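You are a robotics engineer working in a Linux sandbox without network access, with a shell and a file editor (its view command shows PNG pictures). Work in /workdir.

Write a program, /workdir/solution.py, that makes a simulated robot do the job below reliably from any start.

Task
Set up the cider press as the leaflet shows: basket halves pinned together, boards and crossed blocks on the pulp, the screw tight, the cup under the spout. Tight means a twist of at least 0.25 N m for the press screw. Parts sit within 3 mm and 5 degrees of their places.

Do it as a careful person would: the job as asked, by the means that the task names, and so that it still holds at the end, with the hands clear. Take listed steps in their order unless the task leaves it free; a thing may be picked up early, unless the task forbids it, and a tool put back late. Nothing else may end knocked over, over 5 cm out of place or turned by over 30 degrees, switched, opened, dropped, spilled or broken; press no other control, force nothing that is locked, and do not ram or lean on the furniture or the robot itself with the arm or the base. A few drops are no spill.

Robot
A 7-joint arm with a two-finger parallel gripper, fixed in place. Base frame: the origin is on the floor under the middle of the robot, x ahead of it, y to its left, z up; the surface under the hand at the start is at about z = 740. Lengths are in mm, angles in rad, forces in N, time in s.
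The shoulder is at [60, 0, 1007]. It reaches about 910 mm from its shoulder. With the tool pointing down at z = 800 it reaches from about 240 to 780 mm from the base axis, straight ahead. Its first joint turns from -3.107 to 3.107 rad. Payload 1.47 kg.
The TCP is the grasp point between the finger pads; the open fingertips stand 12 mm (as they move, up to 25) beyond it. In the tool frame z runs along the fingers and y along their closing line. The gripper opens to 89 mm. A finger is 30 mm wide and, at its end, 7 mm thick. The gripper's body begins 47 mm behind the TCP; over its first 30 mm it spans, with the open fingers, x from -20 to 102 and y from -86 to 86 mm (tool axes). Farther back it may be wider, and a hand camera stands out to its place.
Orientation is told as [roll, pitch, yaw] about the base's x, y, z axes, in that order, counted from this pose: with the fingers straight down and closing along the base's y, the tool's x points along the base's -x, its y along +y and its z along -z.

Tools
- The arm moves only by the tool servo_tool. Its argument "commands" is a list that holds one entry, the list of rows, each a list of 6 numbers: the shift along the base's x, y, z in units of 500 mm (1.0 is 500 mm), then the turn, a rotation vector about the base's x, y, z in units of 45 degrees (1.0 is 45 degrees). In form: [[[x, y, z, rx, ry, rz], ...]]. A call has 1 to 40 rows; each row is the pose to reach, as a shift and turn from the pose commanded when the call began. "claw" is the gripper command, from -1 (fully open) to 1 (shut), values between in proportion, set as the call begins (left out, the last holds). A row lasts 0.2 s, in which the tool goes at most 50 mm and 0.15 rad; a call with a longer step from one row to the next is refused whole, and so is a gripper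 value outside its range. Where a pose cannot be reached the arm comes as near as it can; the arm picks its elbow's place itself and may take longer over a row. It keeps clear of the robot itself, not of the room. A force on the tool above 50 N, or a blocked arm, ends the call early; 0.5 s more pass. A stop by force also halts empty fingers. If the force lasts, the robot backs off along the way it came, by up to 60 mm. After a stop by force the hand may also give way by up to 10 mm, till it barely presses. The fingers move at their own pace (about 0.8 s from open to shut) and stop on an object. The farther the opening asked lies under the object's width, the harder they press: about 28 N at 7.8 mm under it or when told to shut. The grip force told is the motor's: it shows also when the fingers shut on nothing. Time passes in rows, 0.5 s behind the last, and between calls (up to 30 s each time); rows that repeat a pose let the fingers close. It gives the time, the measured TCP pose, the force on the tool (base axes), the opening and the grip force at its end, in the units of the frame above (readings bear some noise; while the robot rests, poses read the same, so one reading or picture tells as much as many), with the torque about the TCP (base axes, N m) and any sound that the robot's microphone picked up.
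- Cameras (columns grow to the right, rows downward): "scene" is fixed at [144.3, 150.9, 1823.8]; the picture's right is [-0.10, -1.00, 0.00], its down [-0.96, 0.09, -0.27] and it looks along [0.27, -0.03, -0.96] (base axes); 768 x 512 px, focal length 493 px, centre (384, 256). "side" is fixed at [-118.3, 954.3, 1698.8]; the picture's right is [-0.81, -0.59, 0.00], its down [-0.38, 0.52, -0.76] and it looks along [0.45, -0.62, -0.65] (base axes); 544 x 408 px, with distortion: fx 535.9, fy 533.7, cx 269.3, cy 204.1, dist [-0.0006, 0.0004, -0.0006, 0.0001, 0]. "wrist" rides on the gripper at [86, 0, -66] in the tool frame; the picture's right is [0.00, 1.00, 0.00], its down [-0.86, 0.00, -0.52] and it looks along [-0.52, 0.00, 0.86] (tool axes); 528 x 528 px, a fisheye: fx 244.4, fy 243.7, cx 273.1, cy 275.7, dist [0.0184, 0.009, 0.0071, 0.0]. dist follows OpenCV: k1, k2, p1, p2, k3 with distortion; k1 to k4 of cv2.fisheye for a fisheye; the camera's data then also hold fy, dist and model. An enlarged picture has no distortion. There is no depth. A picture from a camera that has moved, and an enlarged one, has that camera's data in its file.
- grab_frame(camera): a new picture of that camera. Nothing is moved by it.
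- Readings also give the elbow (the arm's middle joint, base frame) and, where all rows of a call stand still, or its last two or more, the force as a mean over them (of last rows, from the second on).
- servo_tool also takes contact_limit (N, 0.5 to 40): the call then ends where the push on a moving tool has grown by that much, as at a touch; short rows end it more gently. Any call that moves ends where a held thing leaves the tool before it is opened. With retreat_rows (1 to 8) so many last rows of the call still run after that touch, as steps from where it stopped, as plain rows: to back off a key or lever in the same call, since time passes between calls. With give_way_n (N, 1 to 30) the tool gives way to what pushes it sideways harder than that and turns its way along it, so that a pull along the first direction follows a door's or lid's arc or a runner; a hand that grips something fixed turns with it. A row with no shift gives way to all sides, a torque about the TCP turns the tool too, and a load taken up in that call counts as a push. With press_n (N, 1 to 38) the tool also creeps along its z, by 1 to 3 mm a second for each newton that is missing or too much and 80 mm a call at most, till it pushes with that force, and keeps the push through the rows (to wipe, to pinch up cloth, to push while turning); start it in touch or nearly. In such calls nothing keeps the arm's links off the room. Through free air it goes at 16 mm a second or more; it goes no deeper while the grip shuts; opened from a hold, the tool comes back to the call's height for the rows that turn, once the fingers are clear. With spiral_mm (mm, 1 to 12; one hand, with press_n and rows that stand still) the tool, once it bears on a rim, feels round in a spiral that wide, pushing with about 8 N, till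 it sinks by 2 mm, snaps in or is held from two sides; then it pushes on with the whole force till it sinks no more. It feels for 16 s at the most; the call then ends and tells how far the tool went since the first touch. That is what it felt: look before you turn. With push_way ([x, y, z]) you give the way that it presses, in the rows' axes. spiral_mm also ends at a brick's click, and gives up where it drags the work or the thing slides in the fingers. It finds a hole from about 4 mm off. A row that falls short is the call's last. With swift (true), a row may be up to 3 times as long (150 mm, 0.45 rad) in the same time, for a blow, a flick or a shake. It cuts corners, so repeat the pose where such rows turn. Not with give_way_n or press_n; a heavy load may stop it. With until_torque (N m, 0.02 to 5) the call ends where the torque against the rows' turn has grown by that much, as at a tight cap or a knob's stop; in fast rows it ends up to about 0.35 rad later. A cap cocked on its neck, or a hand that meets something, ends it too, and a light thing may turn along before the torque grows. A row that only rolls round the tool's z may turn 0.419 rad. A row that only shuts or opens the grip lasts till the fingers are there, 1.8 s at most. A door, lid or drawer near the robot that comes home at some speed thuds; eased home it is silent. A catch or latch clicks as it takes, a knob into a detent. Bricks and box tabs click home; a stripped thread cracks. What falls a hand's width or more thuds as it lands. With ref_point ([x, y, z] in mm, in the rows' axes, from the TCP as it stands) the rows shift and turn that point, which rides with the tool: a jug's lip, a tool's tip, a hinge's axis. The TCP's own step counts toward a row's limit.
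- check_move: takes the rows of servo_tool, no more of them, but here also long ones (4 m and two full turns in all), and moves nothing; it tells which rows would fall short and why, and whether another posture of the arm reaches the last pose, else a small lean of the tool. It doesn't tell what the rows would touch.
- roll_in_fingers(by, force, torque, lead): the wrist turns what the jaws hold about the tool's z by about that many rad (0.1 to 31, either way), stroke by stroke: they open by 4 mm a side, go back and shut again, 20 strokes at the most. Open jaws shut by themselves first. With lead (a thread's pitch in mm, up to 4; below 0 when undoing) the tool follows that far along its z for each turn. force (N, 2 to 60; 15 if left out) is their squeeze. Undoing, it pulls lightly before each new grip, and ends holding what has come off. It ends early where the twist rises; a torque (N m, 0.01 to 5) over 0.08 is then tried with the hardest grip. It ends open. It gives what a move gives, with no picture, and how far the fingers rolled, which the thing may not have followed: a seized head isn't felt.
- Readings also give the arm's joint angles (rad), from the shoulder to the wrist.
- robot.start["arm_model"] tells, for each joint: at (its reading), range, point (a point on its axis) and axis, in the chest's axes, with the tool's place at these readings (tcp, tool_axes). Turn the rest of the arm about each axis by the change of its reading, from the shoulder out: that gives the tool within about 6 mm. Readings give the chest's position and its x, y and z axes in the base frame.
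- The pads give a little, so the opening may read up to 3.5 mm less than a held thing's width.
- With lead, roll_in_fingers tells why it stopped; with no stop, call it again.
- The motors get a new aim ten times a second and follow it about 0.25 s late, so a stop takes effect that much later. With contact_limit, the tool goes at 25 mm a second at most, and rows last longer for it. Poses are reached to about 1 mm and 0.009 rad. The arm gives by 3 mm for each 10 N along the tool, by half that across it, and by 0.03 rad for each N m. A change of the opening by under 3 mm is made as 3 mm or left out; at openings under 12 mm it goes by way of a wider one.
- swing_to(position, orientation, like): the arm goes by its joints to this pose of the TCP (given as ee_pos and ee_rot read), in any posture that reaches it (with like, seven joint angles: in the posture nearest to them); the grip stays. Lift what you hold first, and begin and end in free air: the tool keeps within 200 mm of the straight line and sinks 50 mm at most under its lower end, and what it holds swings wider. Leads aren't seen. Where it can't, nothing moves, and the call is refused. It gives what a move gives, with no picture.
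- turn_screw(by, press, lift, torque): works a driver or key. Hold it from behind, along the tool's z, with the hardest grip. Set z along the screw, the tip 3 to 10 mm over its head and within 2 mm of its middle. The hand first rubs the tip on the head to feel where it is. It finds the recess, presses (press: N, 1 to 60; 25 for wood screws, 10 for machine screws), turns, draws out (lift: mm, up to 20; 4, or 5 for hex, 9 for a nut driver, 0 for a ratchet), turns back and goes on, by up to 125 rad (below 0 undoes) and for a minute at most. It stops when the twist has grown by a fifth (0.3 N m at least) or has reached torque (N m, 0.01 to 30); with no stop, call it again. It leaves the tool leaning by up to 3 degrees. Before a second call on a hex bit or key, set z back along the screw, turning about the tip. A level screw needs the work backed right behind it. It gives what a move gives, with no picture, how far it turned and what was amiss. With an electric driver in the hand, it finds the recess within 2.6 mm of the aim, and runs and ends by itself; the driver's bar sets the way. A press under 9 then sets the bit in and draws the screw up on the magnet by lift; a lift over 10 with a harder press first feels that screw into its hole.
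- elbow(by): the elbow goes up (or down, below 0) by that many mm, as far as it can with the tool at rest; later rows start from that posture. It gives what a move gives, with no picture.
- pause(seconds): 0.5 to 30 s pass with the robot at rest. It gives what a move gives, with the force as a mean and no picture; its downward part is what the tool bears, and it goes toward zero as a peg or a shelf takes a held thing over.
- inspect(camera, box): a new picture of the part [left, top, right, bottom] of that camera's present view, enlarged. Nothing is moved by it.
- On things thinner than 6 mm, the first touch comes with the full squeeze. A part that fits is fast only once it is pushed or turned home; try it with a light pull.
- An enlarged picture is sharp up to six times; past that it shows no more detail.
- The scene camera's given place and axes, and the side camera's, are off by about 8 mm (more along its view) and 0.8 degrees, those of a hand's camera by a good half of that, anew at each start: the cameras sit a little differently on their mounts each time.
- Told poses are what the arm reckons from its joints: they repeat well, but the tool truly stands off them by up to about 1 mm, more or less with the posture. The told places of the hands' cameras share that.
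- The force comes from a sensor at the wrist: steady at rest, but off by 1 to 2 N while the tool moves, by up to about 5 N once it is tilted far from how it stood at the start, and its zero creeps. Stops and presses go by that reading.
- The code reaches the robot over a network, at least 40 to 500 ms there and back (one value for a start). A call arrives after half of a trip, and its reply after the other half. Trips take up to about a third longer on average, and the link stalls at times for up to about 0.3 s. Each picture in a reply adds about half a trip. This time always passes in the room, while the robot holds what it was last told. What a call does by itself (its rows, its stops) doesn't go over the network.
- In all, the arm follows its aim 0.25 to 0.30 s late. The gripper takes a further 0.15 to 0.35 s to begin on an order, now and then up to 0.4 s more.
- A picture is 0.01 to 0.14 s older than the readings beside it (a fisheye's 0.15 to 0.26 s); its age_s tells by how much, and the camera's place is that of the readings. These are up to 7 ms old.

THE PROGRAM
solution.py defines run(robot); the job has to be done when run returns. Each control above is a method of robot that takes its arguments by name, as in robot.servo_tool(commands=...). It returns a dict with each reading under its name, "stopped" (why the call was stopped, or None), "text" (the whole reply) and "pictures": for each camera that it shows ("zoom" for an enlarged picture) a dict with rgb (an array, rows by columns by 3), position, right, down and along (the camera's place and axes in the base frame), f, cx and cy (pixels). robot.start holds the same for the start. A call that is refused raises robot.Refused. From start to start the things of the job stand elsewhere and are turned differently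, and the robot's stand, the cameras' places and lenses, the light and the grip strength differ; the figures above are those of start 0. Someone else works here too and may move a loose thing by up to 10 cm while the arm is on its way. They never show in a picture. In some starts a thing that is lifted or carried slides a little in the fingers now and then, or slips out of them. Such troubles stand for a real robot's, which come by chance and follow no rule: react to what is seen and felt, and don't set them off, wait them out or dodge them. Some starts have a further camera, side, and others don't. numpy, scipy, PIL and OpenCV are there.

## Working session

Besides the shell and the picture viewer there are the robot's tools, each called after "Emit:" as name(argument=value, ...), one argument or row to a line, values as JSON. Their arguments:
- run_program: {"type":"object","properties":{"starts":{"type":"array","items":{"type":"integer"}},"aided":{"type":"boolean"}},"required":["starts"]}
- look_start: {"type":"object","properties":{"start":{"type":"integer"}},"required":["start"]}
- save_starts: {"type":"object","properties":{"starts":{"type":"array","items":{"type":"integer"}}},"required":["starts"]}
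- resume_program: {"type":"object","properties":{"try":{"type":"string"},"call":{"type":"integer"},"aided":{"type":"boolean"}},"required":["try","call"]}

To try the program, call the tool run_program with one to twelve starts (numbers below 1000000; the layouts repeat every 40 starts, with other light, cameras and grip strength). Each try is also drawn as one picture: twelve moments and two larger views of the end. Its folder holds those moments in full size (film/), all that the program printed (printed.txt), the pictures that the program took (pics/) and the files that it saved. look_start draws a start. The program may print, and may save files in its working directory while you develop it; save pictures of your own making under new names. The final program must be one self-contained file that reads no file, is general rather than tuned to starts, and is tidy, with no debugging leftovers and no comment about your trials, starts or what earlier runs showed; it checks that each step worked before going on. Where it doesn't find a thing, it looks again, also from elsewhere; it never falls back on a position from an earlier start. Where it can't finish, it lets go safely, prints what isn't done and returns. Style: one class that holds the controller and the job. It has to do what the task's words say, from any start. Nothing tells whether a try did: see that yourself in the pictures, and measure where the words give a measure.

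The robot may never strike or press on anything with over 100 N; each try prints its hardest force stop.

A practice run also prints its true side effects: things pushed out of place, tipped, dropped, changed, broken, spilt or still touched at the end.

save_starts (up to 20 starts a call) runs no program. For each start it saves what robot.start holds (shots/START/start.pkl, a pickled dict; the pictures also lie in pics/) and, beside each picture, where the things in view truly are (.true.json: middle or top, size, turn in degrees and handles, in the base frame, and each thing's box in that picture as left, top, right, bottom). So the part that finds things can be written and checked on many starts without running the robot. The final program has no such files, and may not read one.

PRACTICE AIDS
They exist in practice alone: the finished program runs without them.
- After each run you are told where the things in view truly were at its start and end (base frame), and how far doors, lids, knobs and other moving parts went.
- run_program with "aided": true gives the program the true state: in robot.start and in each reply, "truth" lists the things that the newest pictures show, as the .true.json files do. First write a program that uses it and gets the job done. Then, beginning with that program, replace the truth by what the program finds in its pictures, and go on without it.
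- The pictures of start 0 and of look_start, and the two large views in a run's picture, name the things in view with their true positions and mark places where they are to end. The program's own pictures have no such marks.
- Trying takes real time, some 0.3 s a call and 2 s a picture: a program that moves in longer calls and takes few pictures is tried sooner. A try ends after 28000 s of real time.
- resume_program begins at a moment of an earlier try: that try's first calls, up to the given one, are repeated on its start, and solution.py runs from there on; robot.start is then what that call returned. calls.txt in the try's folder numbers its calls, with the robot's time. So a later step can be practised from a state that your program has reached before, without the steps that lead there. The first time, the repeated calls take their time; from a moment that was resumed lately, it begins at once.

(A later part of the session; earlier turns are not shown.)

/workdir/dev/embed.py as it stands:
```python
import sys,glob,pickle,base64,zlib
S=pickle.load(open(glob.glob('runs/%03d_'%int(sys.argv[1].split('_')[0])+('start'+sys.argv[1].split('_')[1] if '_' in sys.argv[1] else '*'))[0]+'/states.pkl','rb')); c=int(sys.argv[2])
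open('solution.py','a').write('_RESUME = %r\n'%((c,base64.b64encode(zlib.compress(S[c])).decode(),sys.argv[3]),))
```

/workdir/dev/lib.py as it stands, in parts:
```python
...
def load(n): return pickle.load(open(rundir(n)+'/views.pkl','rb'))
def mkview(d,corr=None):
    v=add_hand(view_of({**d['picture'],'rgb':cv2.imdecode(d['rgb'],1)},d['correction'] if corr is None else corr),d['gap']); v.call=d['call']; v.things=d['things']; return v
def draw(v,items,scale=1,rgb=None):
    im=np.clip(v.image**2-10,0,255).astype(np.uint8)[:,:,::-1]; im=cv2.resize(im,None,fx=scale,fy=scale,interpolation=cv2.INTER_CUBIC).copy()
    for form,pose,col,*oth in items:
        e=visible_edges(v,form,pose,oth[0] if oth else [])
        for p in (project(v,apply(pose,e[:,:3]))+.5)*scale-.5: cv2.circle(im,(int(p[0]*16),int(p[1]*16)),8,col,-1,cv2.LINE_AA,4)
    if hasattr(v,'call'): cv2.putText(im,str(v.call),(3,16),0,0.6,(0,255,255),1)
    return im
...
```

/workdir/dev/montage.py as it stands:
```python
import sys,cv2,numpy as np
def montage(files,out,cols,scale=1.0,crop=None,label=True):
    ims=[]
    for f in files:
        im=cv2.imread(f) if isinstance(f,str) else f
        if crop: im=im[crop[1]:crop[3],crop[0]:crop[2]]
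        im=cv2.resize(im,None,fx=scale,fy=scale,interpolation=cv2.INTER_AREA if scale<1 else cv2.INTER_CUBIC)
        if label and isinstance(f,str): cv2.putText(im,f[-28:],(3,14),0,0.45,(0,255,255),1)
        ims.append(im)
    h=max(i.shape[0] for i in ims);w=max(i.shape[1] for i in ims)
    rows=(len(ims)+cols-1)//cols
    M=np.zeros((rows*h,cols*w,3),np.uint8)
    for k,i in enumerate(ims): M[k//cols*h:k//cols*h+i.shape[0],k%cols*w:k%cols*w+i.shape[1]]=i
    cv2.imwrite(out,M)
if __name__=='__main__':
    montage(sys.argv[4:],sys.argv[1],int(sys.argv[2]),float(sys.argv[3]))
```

```bash
cd /workdir; sed -n 728,788p src/5_job.py; cat dev/plansim.py; cat dev/lib.py; cat dev/log.sh
```

```text
        merit += 0.3 * np.minimum(norm(grid - self.stand.pose[:3, 3], axis=1), 300)
        merit[space < 6] = -np.inf
        for _ in range(4):
            if np.isinf(merit.max()) or np.isinf(costs.min()):
                break
            centre = grid[np.argmax(merit)]
            merit[norm(grid - centre, axis=1) < 70] = -np.inf
            options = []
            for spin in spins(8 if SYMMETRY[thing.kind] < 3 or thing.kind == "screw" or toppled(thing) else 1):
                site = shift(*centre[:2], BENCH_Z) @ spin @ shift(*-middle)
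                there = Record(kind=thing.kind, pose=site @ rests[0])
                plan = self.best_put(thing, grips, costs, [site @ rest for rest in rests], [40 * Z, 12 * Z])
                if np.isfinite(plan.cost):
                    onward = self.plans(there, spots, later + [obstacle(SHAPES[thing.kind], there.pose)])
                    plan.onward = min(option.cost for option in onward)
                    plan.cost += plan.onward
                    options.append(plan)
            best = min(options, key=lambda plan: plan.cost, default=Record(cost=np.inf))
            if np.isfinite(best.cost):
                return best
        return Record(cost=np.inf)

    def choose(self, kind, spots):
        """The next move toward filling the spots: of the best assignment, the harder half first.

        What has fallen on the press is cleared away first, and what has toppled is stood up; a pin needs no standing up.
        """
        loose = self.loose(kind)
        if len(loose) < len(spots):
            raise Setback(f"a {kind} was not found")
        loose = [t for t in loose if norm((t.pose - self.stand.pose)[:2, 3]) < 105] or loose
        for thing in loose:
            if toppled(thing) and kind != "pin" and np.isfinite((plan := self.stopover(thing)).cost):
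                return plan
        table = [self.plans(thing, spots) for thing in loose]
        options = [[table[row][column] for column, row in enumerate(rows)]
                   for rows in permutations(range(len(loose)), len(spots))] or [[plan] for row in table for plan in row]
        best = min(options, key=lambda plans: sum(min(plan.cost, 20) for plan in plans))
        direct = [plan for plan in best if np.isfinite(plan.cost)]
        if direct:
            plan = max(direct, key=lambda plan: plan.cost)
            detour = self.stopover(plan.thing) if kind == "basket half" and plan.grip.cost > 2.5 else Record(cost=np.inf)
            return detour if np.isfinite(detour.cost) and detour.onward < plan.cost - 1.5 else plan
        neighbours = [t for t in self.loose() if not among(t, loose) and t.kind != "rack" and
                      any(clearance(t, thing) < 45 for thing in loose)]
        for thing in loose + sorted(neighbours, key=lambda t: min(clearance(t, thing) for thing in loose)):
            if not (thing.kind == "pin" and upright(thing.pose)) and np.isfinite((plan := self.stopover(thing)).cost):
                return plan
        raise Setback(f"no grip was found for the {kind}")

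    def walled_in(self, thing):
        """Whether the press, once built up, will leave no good grip on the thing."""
        obstacles = self.furniture + [obstacle(SHAPES[t.kind], t.pose) for t in (self.stand, thing)]
        return self.take_costs(thing, grips_of(thing), obstacles + self.built_up(thing.kind), 10).min() > 6

    def plan_ahead(self):
        """Decides whether the stand has to come nearer, and which parts have to be moved before the work begins."""
        inward = (self.base - self.stand.pose[:3, 3]) * [1, 1, 0]
        self.in_the_way = [t for t in self.things if t.kind in dict(self.steps[2:]) and self.walled_in(t)]
        if norm(inward) > UPRIGHT_REACH:
            self.nearer = Record(kind="stand", pose=shift(*46 * unit(inward)) @ self.stand.pose)
import sys; sys.path.insert(0,'/workdir/dev'); import lib; from lib import *
lib.VERBOSE=False
W=pickle.load(open('/workdir/dev/worlds.pkl','rb'))
def world(s):
    st=pickle.load(open(f'/workdir/shots/{s}/start.pkl','rb')); job=CiderPress(Record(start=st)); w=W[s]
    job.stand=Record(kind='stand',pose=w['stand'],seated=True); job.furniture=job.furniture+w['furniture'][2:]; job.bench=w['bench']
    job.things=[Record(kind=k,pose=p,seated=False) for k,p in w['things']]
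    return job
def lean(t): return round(np.degrees(np.arccos(min(1,-t[2,2]))))
def why(job,t,spots):
    import collections
    names=['floor','col','wall','leaf','leaf2','stand']+[x.kind for x in job.things]; G=grips_of(t); obs=job.obstacles()
    tools=[t.pose@g.tool for g in G]; j,s=job.inverse([shift(*job.way_out(t)[-1])@a if b==35 else a@shift(z=-b) for a in tools for b in(0,35,70)]); j=j.reshape(-1,3,7); ok=np.isfinite(s.reshape(-1,3).max(axis=1))
    R=[(job.room(j[k],G[k].opening,obs).min(axis=0),k) for k in np.flatnonzero(ok)]; R.sort(key=lambda r:-r[0].min()); good=[k for r,k in R if r.min()>.3]
    msg=f'   {t.kind} r={norm(t.pose[:2,3]-[60,0]):.0f} grips {len(G)} reach {ok.sum()} free {len(good)} '
    if not good: return msg+str([(lean(G[k].tool),{n:round(v) for n,v in zip(names,r) if v<.3}) for r,k in R[:4]])
    names=['floor','col','wall','leaf','leaf2','stand']+[x.kind for x in job.things if x is not t]; obs=job.obstacles(t); n=SYMMETRY[t.kind]; P=[]
    for sp in spots:
        pr=[(k,turn(2*pi*i/n*Z)) for k in good for i in range(n)]; ways=[(0,0,0),*WAY_IN[t.kind]]
        j,s=job.inverse([job.stand.pose@shift(*w)@sp.pose@a@G[k].tool for k,a in pr for w in ways]); j=j.reshape(len(pr),-1,7); ok=np.isfinite(s.reshape(len(pr),-1).max(axis=1))
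        P+=[(job.room(j[i],G[pr[i][0]].width+7,obs).min(axis=0),pr[i][0]) for i in np.flatnonzero(ok)[:400]]
    P.sort(key=lambda r:-r[0].min())
    return msg+f'leans {sorted({lean(G[k].tool) for k in good})} put reach {len(P)} '+str([(lean(G[k].tool),{n:round(v) for n,v in zip(names,r) if v<.3}) for r,k in P[:3]])
def apply_plan(job,p,out):
    out.append((f'{p.thing.kind[:3]}{p.cost:.1f}/' if p.cost>3.2 or p.thing.kind=='screw' else '')+str(lean(p.grip.tool))+('' if p.spot else 'STAGE'))
    p.thing.pose=shift(z=-13.5*bool(p.spot and p.thing.kind=='screw'))@p.target
    if p.spot: p.spot.thing=p.thing
if __name__=='__main__':
  for s in (map(int,sys.argv[1:]) if len(sys.argv)>1 else range(40)):
    job=world(s); job.ahead=job.stand.pose[:3,0]*np.sign(job.stand.pose[:3,0]@(job.stand.pose[:3,3]-job.base)); job.open_air=job.stand.pose[:3,3]-100*job.ahead; job.mark_work_area(); out=[]; notes=[]; t0=time.time()
    job.plan_ahead()
    for t in job.in_the_way:
        p=job.stopover(t); out.append('early-'+t.kind)
        if np.isfinite(p.cost): apply_plan(job,p,out)
        else: out.append('FAIL')
    if job.nearer: job.stand.pose=job.nearer.pose; job.nearer=None; out.append('PULL')
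    for kind,spots in job.steps:
        for it in range(5):
            loose=job.loose(kind); free=[p for p in spots if p.thing is None]
            if not free or not loose: break
            try: apply_plan(job,job.choose(kind,free),out)
            except Setback:
                out.append(kind[:3].upper()+':XXX'); notes.append(why(job,loose[0],free)); loose[0].pose=job.stand.pose@free[0].pose; loose[0].seated=True; free[0].thing=loose[0]
    print(s,' '.join(out),f't{time.time()-t0:.0f}',*['\n'+n for n in notes],flush=True)
import sys,pickle,time,glob; sys.path.insert(0,'/workdir/dev')
for _f in sorted(glob.glob('/workdir/src/[1-5]_*.py'))+['/workdir/dev/hook.py']: exec(compile(open(_f).read(),_f,'exec'))
from truth import truth
from montage import montage
def dbg(*a):
    if VERBOSE: print(*[round(float(x), 2) if isinstance(x, (float, np.floating)) else x for x in a])
VERBOSE=True
def checkpoint(job): pass
def cand(*a): pass
NAMES=_NAMES
def true_pose(o):
    k=NAMES.get(o['name']); c=o['centre']; y=radians(o['yaw'])
    off={'stand':(-90,30,84.5),'basket half':(90,38.5,55),'board':(90,31,13),'block':(0,0,10),'disc':(0,0,9),'pin':(0,0,2),'cup':(0,0,26),'rack':(0,0,20),'screw':(0,0,61.5)}[k]
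    return k,shift(*c)@turn((y+radians(off[0]))*Z)@shift(-off[1],0,-off[2])
def add_hand(v,gap):
    tool=v.told@inv(CAMERA_MOUNT); h=hand_shape(round(gap)); v.hand=moved(tool,h).solids; v.hand_corners=[apply(tool,c) for c in h.boxes]
    return v
def rundir(n):
    a,_,b=str(n).partition('_'); return glob.glob(f'/workdir/runs/{int(a):03d}_'+(f'start{b}' if b else '*'))[0]
def load(n): return pickle.load(open(rundir(n)+'/views.pkl','rb'))
def mkview(d,corr=None):
    v=add_hand(view_of({**d['picture'],'rgb':cv2.imdecode(d['rgb'],1)},d['correction'] if corr is None else corr),d['gap']); v.call=d['call']; v.things=d['things']; return v
def draw(v,items,scale=1,rgb=None):
    im=np.clip(v.image**2-10,0,255).astype(np.uint8)[:,:,::-1]; im=cv2.resize(im,None,fx=scale,fy=scale,interpolation=cv2.INTER_CUBIC).copy()
    for form,pose,col,*oth in items:
        e=visible_edges(v,form,pose,oth[0] if oth else [])
        for p in (project(v,apply(pose,e[:,:3]))+.5)*scale-.5: cv2.circle(im,(int(p[0]*16),int(p[1]*16)),8,col,-1,cv2.LINE_AA,4)
    if hasattr(v,'call'): cv2.putText(im,str(v.call),(3,16),0,0.6,(0,255,255),1)
    return im
def state(n,c=None):
    S=pickle.load(open(rundir(n)+'/states.pkl','rb')); job=CiderPress.__new__(CiderPress); job.__dict__.update(pickle.loads(S[c or max(S)])[0]); return job
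MID=_MID
#!/bin/bash
# log.sh RUN [grep -v pattern]: condensed logs
for d in /workdir/runs/$(printf %03d $1)_start${3:-*}; do echo "== $(basename $d)"; cut -c1-${W:-150} $d/dbg.txt | grep -v '^  *File\|\^\^\|^$\|CHECK' | grep -v "${2:-zzzz}"; done
```

```bash
cd /workdir; grep -n "def stand_shape" -A32 src/2_shapes.py | cut -c1-170; grep -n "def half_shape\|def basket" -A18 src/2_shapes.py | cut -c1-170; cat dev/hook.py | cut -c1-220; cat dev/build.sh; cat dev/inject.py
```

```text
100:def stand_shape():
101-    """Origin on the bench under the nut, x toward the spout."""
102-    base = oblong(-109, 169, -109, 109)
103-    fin = joined(stroke([0.9, 12, 169], [0.9, 34, 169], DARKER), stroke([-0.9, 34, 169], [-0.9, 12, 169], DARKER))
104-    return joined(
105-        *[stroke([*a, 15], [*b, 15], LESS_WARM, 12) for a, b in zip(base, np.roll(base, -1, axis=0))],
106-        solid(oblong(-110, 170, -110, 110), 0, 15), paint(oblong(110, 155, -80, 80), 15, WOOD),
107-        moved(shift(135), joined(arc(32, 17, DARKER), arc(29.7, 17, BRIGHTER), paint(rim(31, 12), 17, PALE))),
108-        arc(102, 96.5, LESS_RED, 0.2, 2 * pi - 0.2), arc(98.6, 96.5, BRIGHTER, 0.2, 2 * pi - 0.2),
109-        solid(rim(102, 24), 76, 84), paint(rim(88, 24), 84, RED),
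110-        around(solid(oblong(99, 101.5, -13, 13), 80, 96), np.arange(1, 24) * pi / 12),
111-        solid(oblong(100, 122, -13, 13), 77, 91), paint(oblong(106, 116, -5, 5), 91, RED),
112-        stroke([104, -12, 91], [122, -12, 91]), stroke([104, 12, 91], [122, 12, 91]),
113-        around(solid(oblong(80, 112, -12, 12), 15, 74), radians([45, 135, 225, 315])),
114-        solid(rim(59, 20), 80, 160), paint(rim(42, 10), 160, WOOD),
115-        arc(10.5, 169, DARKER), arc(7.1, 169, BRIGHTER), around(fin, (0, pi)))
116-
117-
118-def basket_shape():
119-    """Origin under the axis of the whole basket, x toward the middle of this half."""
120-    staves = around(box(62.3, 71.8, -7.5, 7.5, 0, 109.6, WOOD, 4), (np.arange(10) - 4.5) * STAVE_PITCH)
121-    eye = joined(drum(6.6, 85, 97.8), arc(3.6, 97.8, BRIGHTER), paint(rim(5, 3), 98, BLACK))
122-    return joined(staves, *[moved(shift(x, y), eye) for x, y, _ in EYES])
123-
124-
125-def pin_shape():
126-    """Origin under the middle of the plate, y along the plate."""
127-    prong = joined(solid(rim(2.5, 8), -25, 0), shape(shafts=[0, 0, -23, 0, 0, 0, 2.5]))
128-    return joined(box(-5.8, 5.8, -17.7, 17.7, 0.5, 5.8, step=2), rounded(-5.9, 5.9, -12.8, 12.8, 5.7, 30.2, 2.6),
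129-                  paint(oblong(-3, 3, -9, 9), 30.2, BLACK),
130-                  moved(shift(0, 12), prong), moved(shift(0, -12), prong))
131-
132-
118:def basket_shape():
119-    """Origin under the axis of the whole basket, x toward the middle of this half."""
120-    staves = around(box(62.3, 71.8, -7.5, 7.5, 0, 109.6, WOOD, 4), (np.arange(10) - 4.5) * STAVE_PITCH)
121-    eye = joined(drum(6.6, 85, 97.8), arc(3.6, 97.8, BRIGHTER), paint(rim(5, 3), 98, BLACK))
122-    return joined(staves, *[moved(shift(x, y), eye) for x, y, _ in EYES])
123-
124-
125-def pin_shape():
126-    """Origin under the middle of the plate, y along the plate."""
127-    prong = joined(solid(rim(2.5, 8), -25, 0), shape(shafts=[0, 0, -23, 0, 0, 0, 2.5]))
128-    return joined(box(-5.8, 5.8, -17.7, 17.7, 0.5, 5.8, step=2), rounded(-5.9, 5.9, -12.8, 12.8, 5.7, 30.2, 2.6),
129-                  paint(oblong(-3, 3, -9, 9), 30.2, BLACK),
130-                  moved(shift(0, 12), prong), moved(shift(0, -12), prong))
131-
132-
133-def rack_shape():
134-    return joined(box(-90, 90, -35, 35, 0, 40, WOOD, 7), paint(oblong(-102, 102, -47, 47), 0, NOT_WOOD))
135-
136-


import pickle, traceback, time as _time
np.set_printoptions(precision=2, suppress=True, linewidth=220)
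_D = Record(lookouts=[], views=[], truth=[], calls=0, time=0, file=None, t0=_time.time())
_NAMES = {'press stand':'stand','basket half':'basket half','pressing board':'board','pressing block':'block','thrust disc':'disc','locking pin':'pin','juice cup':'cup','press screw':'screw','pin rack':'rack'}
_MID = {'stand':(30,0,84.5),'basket half':(38.5,0,55),'board':(31,0,13),'block':(0,0,10),'disc':(0,0,9),'pin':(0,0,2),'cup':(0,0,26),'rack':(0,0,20),'screw':(0,0,61.5)}
def dbg(*a):
    if _D.file is None: _D.file = open('dbg.txt', 'w')
    a = [round(float(x), 2) if isinstance(x, (float, np.floating)) else x for x in a]
    print(f'{_D.calls:3d}', *a, file=_D.file, flush=True)
def six(p):
    s = untwist(p); return '[%.1f %.1f %.1f | %.1f %.1f %.1f]' % (*s[:3], *np.degrees(s[3:]))
def err(t):
    c = apply(t.pose, _MID[t.kind]); ds = [c - o['centre'] for o in _D.truth if _NAMES.get(o['name']) == t.kind]
    return 'E(%.1f %.1f %.1f) z%.1f' % (*min(ds, key=norm), t.pose[2,3]-740) if ds else '@(%.0f %.0f %.0f)' % tuple(c)
def hand_err(job, pose, first=False):
    t = job.held; c = apply(pose, _MID[t.kind]); os_ = [o for o in _D.truth if _NAMES.get(o['name']) == t.kind]
    if not os_: return ''
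    o = min(os_, key=lambda o: norm(o['centre'] - c)); h = apply(inv(job.tool), o['centre']); mine = apply(inv(job.tool), c)
    if first: _D.h0 = h; _D.m0 = mine; return ''
    return 'T(%.1f %.1f %.1f) M(%.1f %.1f %.1f) tilt %s/%.0f' % (*(h - _D.h0), *(mine - _D.m0), o['tilt'], np.degrees(np.arccos(min(1, pose[2, 2]))))
def keep(job, view):
    _D.views.append(dict(call=_D.calls, rgb=cv2.imencode('.png', _D.picture['rgb'])[1], picture={k: v for k, v in _D.picture.items() if k != 'rgb'}, gap=job.gap, correction=job.correction,
        things=[(t.kind, (job.tool @ t.in_hand if t is job.held else t.pose).copy(), t is job.held) for t in ([job.stand] if job.stand else []) + job.things], truth=_D.truth))
def cand(t, guess, found):
    os_ = [o for o in _D.truth if _NAMES.get(o['name']) == t.kind]; c = apply(t.pose, _MID[t.kind]); d = min([norm(c - o['centre']) for o in os_] or [99])
    if (found.quality > 0.62) != (d < 6) or found.quality > .62 and (found.quality < .7 or d > 3): dbg('   cand', t.kind, np.array([guess.quality, guess.alone, found.edges, found.colour, found.alone]), found.count, err(t
def all_tiles(job, view, point):
    _D.lookouts.append(dict(call=_D.calls, point=point, stand=job.stand.pose.copy()))
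    if len(_D.lookouts) <= 0:
        for cell in product(range(3), range(3)): view.tiles[cell] = job.picture([TILE_EDGES[list(cell)] - 2, TILE_EDGES[np.add(cell, 1)] + 2])
class _Spy:
    def __init__(s, r): s.r = r; s.start = r.start; s.Refused = r.Refused; _D.truth = r.start.get('truth', [])
    def __getattr__(s, n):
        def f(**k):
            _D.calls += 1
            o = getattr(s.r, n)(**k); _D.time = o.get('time', _D.time)
            if o.get('truth'): _D.truth = o['truth']
            if 'left the tool' in str(o.get('stopped')): dbg('   SLIP at', np.round(o['ee_pos']), 'gap', o['finger_gap'])
            if o.get('pictures'): _D.picture = list(o['pictures'].values())[-1]
            for line in o['text'].split('\n'):
                if any(w in line.lower() for w in ('sound', 'heard', 'thud', 'click', 'crack')): dbg('   TEXT', line[:200])
            for line in o['text'].split('\n'):
                if line.startswith('hardest') and line != getattr(_D, 'hard', ''): _D.hard = line; dbg('   HARD', line, o['stopped'])
            return o
        return f
_STATES = {}
def checkpoint(job):
    d = {k: v for k, v in job.__dict__.items() if k not in ('robot', 'lens', 'earlier')}; d['earlier'] = {}
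    d['lens'] = Record(**{k: v for k, v in job.lens.__dict__.items() if k not in ('image', 'tones', 'blurred')})
    _STATES[_D.calls] = pickle.dumps((d, _D.truth)); dbg('CHECKPOINT')
_RESUME = None
def debug_run(robot):
    try:
        if _RESUME:
            import base64, zlib
            job = CiderPress.__new__(CiderPress); job.robot = _Spy(robot); d, _D.truth = pickle.loads(zlib.decompress(base64.b64decode(_RESUME[1])))
            job.__dict__.update(d); _D.calls = _RESUME[0]
            for (k, old), (_, new) in zip(job.steps, leaflet_steps()):
                for a, b in zip(old, new):
                    if a.thing is None: a.pose = b.pose
            exec(_RESUME[2])
        else:
            job = CiderPress(_Spy(robot)); job.run()
    except Exception as e:
        dbg(traceback.format_exc()); print('EXC', repr(e))
    dbg('END time', _D.time, 'real', round(_time.time() - _D.t0), 'cpu', round(_time.process_time()))
    pickle.dump(_D.views, open('views.pkl', 'wb')); pickle.dump(_STATES, open('states.pkl', 'wb')); pickle.dump(_D.lookouts, open('lookouts.pkl', 'wb'))
#!/bin/bash
# build.sh            -> clean final;  build.sh dbg [RUN CALL [code]] -> with hook (resuming from that checkpoint)
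cd /workdir
if [ "$1" = dbg ]; then cat src/[1-5]_*.py dev/hook.py > solution.py; else cat src/[1-5]_*.py | grep -v '#D$' > solution.py; fi
if [ -n "$2" ]; then python3 dev/embed.py "$2" "$3" "${4:-job.assemble()}"; fi
python3 -c "import ast;ast.parse(open('solution.py').read())" && wc -l solution.py

_travel = CiderPress.travel
_SETS = [['pin', 'disc', 'cup'], ['basket half', 'block', 'screw', 'disc'], ['pin', 'board', 'disc', 'block'], ['basket half', 'pin', 'cup']]
def _dropping(self, goal):
    if not hasattr(_D, 'drops'):
        seed = int(abs(self.robot.start['joint angles'][0]) * 1000 + abs(self.stand.pose[0, 3] if self.stand else 0) // 20); _D.rng = np.random.default_rng(seed); _D.drops = list(_SETS[seed % len(_SETS)]); dbg('DROPS', _D.drops)
    if self.held and self.held.kind in _D.drops and not toppled(self.held.way_back.__class__(kind=self.held.kind, pose=self.held.way_back.target)):
        lost = self.held; _D.drops.remove(lost.kind)
        rows = paced(self.route(goal)[0], 35); k = max(1, int(len(rows) * _D.rng.uniform(0.2, 0.45 if lost.kind == 'cup' else 0.75)))
        self.follow(rows[:k]); self.held = None; dbg('INJECT', lost.kind, np.rint(lost.pose[:3, 3] - BENCH_Z * Z))
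        self.follow(rows[k:k + 3] + rows[k:k + 3][-1:] * 3, claw=float(np.clip(1 - (min(88, self.gap + 24) + 0.4) / 44.6, -1, 1)))
        self.follow([self.tool] * 4, claw=1.0); self.forget([lost]); self.last_seen = None
        raise Setback('injected')
    _travel(self, goal)
CiderPress.travel = _dropping
```

```bash
cd /workdir; export OMP_NUM_THREADS=1; cat > /tmp/a.py <<'EOF1'
import sys; sys.path.insert(0,'/workdir/dev'); from lib import *
V=load('25_63')
print([(d['call'],d['picture']['f']>300) for d in V[:10]])
ims=[]
for d in V[1:6:1]:
    v=mkview(d); ims.append(cv2.resize(draw(v,[]),(700,700)))
cv2.imwrite('/tmp/m1.png',np.hstack(ims[:2]))
EOF1
python3 /tmp/a.py; W=170 dev/log.sh 25 'cand\|joints\|doubt\|review\|press\|bench\|stand\|missing \[\]\|eyes\|route\|track' 63 | sed -n 1,48p
```

```text
[(3, False), (4, True), (6, True), (8, True), (10, True), (14, True), (16, False), (17, True), (18, True), (19, True)]
== 025_start63
 14 calibration [2.43 3.95 0.93] [ 2.54  4.56 10.66] [0.97 0.81 0.95 0.8  0.92] [0.87 0.55 0.55 0.83 0.79]
 38 grip block [0.0 0.0 27.4 | -0.0 -0.0 -90.0] 32 2.64 to [480.0 260.0 740.0 | 0.0 0.0 -45.0] 
 48    bias 22.0 [0.2 -0.0 -0.2 | 0.0 0.0 -0.0] E(0.9 0.1 -0.0) z-0.0 
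 51    held 1.0 0.66 81 [0.1 -0.0 0.1 | 0.0 -0.0 -0.2] 22.0 T(-1.4 -0.4 0.1) M(0.1 -0.0 0.1) tilt 0/0
 53    held 0.98 0.7 81 [0.2 0.0 -0.4 | 0.0 -0.2 -0.0] 22.0 T(-1.1 -0.6 -0.4) M(0.1 0.0 -0.4) tilt 0/0
 54    stop stopped in row 12: the force on the tool changed b of 12 [-0.0 -0.3 -1.3 | -0.0 -0.3 0.2] [-0.3  0.   0.3]
 55    held 0.96 0.71 81 [0.3 -0.0 -0.4 | -0.0 -0.1 -0.0] 22.0 T(-1.0 -1.0 0.3) M(0.3 -0.0 -0.4) tilt 0/0
 55    short 0.3 [-0.3  0.   0.3] E(1.1 -0.9 0.3) z0.3
 58    pull [ inf  inf  inf  inf 1.38 1.62 1.8  2.93 3.18 2.55]
 66    stop None of 19 [-3.2 3.9 -3.0 | -0.6 -0.2 0.7] [2.9 7.7 4. ]
 66    drawn [2.9 7.7 4. ] 7.2
 68    stop None of 8 [2.5 -5.8 3.3 | 0.7 0.4 -0.3] [-0.4 -0.4  0.3]
 75 grip basket half [65.7 -13.8 116.7 | -25.2 34.5 69.2] 24 5.4 to [258.1 800.0 740.0 | 0.0 0.0 180.0] 
 87    bias 14.0 [0.0 0.2 0.2 | 0.5 -0.1 0.7] E(0.2 -1.1 0.0) z0.0 
 90    held 0.8 0.92 191 [0.1 0.0 -0.2 | -0.1 -0.0 -0.1] 14.0 T(-0.8 0.8 -0.7) M(0.2 0.2 -0.2) tilt 1/1
 92    held 0.82 0.94 192 [-0.0 -0.2 0.0 | -0.3 0.1 -0.2] 14.0 T(0.2 0.6 -0.7) M(0.1 0.2 -0.1) tilt 1/1
 94    held 0.85 0.94 192 [-0.1 -0.0 0.2 | -0.2 0.1 -0.3] 14.0 T(-0.2 0.0 -1.0) M(0.1 0.4 0.1) tilt 1/0
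 94    short 0.2 [-0.6 -0.5  0.7] E(-0.3 -0.2 -0.6) z0.2
 97 grip basket half [62.8 -23.1 111.9 | 14.1 10.3 -107.0] 24 1.38 to [0.2 0.0 84.0 | 0.0 0.0 180.0] 
107    bias 13.2 [-0.1 -0.1 0.6 | -0.4 0.5 -0.2] E(1.7 -0.5 0.0) z0.0 
110    held 0.77 0.86 269 [-0.1 0.0 0.6 | 0.1 0.4 0.1] 13.2 T(1.7 -0.4 0.3) M(0.3 -0.0 0.5) tilt 1/1
113    held 0.71 0.9 258 [-0.0 0.2 0.2 | 0.7 -0.5 0.1] 13.2 T(1.6 -0.3 0.2) M(-0.1 -0.5 0.3) tilt 1/1
115    held 0.77 0.89 254 [0.2 -0.1 -0.4 | -0.5 0.0 -0.2] 13.2 T(1.5 0.2 -0.0) M(0.0 -0.2 0.2) tilt 0/1
115    short -1.0 [ 0.1 -0.6 -0.9] E(0.9 0.4 -0.6) z83.0
121 grip basket half [66.8 4.9 113.1 | -23.5 23.5 87.8] 24 1.28 to [-0.2 0.0 84.0 | 0.0 0.0 0.0] 
131    bias 14.0 [-0.4 -0.0 0.7 | -0.0 0.2 0.1] E(0.2 0.3 0.0) z0.0 
134    held 0.8 0.93 207 [0.2 0.0 -0.2 | 0.4 0.1 0.3] 14.0 T(1.1 -0.0 0.5) M(0.2 -0.5 0.0) tilt 1/0
137    held 0.8 0.92 210 [-0.1 -0.0 0.1 | -0.1 0.0 -0.0] 14.0 T(1.1 0.4 0.3) M(0.1 -0.4 0.1) tilt 1/0
138    stop stopped in row 14: the force on the tool changed b of 19 [3.3 0.0 -6.7 | -0.0 -0.0 0.2] [ 0.  -0.2 -2. ]
139    held 0.8 0.91 212 [-0.1 -0.1 0.2 | -0.4 0.1 -0.3] 14.0 T(1.3 1.1 0.9) M(0.3 -0.1 0.0) tilt 1/0
139    short 7.2 [ 0.  -0.2 -2. ] E(0.0 -1.8 0.2) z91.2
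141    held 0.82 0.93 209 [0.4 -0.1 -0.4 | 0.1 -0.1 0.2] 14.0 T(1.8 0.8 0.4) M(0.4 -0.8 -0.3) tilt 2/0
142    stop stopped in row 15: the force on the tool changed b of 20 [3.9 -0.4 -6.3 | -0.1 -0.0 0.2] [-0.1 -0.2 -1.4]
143    held 0.79 0.91 207 [0.6 0.0 -0.6 | 0.3 -0.2 0.3] 14.0 T(2.0 1.2 0.6) M(0.5 -0.9 -0.6) tilt 1/0
143    short 7.1 [-0.1 -0.2 -1.4] E(0.2 -2.5 0.3) z91.1
145    held 0.8 0.93 211 [0.0 -0.0 0.0 | -0.1 0.1 -0.0] 14.0 T(1.2 1.1 0.3) M(0.5 -0.8 -0.6) tilt 2/0
146    stop stopped in row 14: the force on the tool changed b of 19 [3.8 -0.7 -6.2 | -0.2 -0.4 -0.4] [ 0.  -0.5  0.2]
147    held 0.78 0.9 211 [0.2 -0.0 -0.2 | 0.1 -0.1 0.1] 14.0 T(1.8 0.4 0.0) M(0.6 -1.0 -0.7) tilt 2/1
147    short 7.1 [ 0.  -0.5  0.2] E(0.3 -1.5 -0.1) z91.1
149    held 0.81 0.93 210 [-0.3 -0.2 0.3 | -0.4 0.2 -0.3] 14.0 T(1.3 1.0 1.0) M(0.5 -0.5 -0.4) tilt 2/1
150    stop stopped in row 15: the force on the tool changed b of 20 [4.2 0.2 -6.4 | -0.2 -0.1 -0.3] [-0.1 -0.3 -0.7]
151    held 0.81 0.91 212 [-0.4 -0.1 0.5 | -0.6 0.1 -0.4] 14.0 T(1.4 1.4 0.6) M(0.4 0.1 -0.1) tilt 2/1
151    short 7.9 [-0.1 -0.3 -0.7] E(0.1 -1.5 0.1) z91.9
153    held 0.8 0.92 213 [-0.1 0.0 0.1 | 0.0 0.1 -0.0] 14.0 T(1.1 0.8 0.4) M(0.4 0.1 0.0) tilt 0/1
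154    stop stopped in row 15: the force on the tool changed b of 20 [4.5 -0.8 -6.5 | -0.1 -0.3 0.1] [ 0.  -0.6 -1.4]
155    held 0.83 0.91 210 [-0.0 0.0 -0.1 | 0.0 0.2 -0.1] 14.0 T(1.1 1.1 0.6) M(0.5 0.1 -0.1) tilt 1/0
155    short 7.3 [ 0.  -0.6 -1.4] E(0.1 -1.1 0.3) z91.3
```

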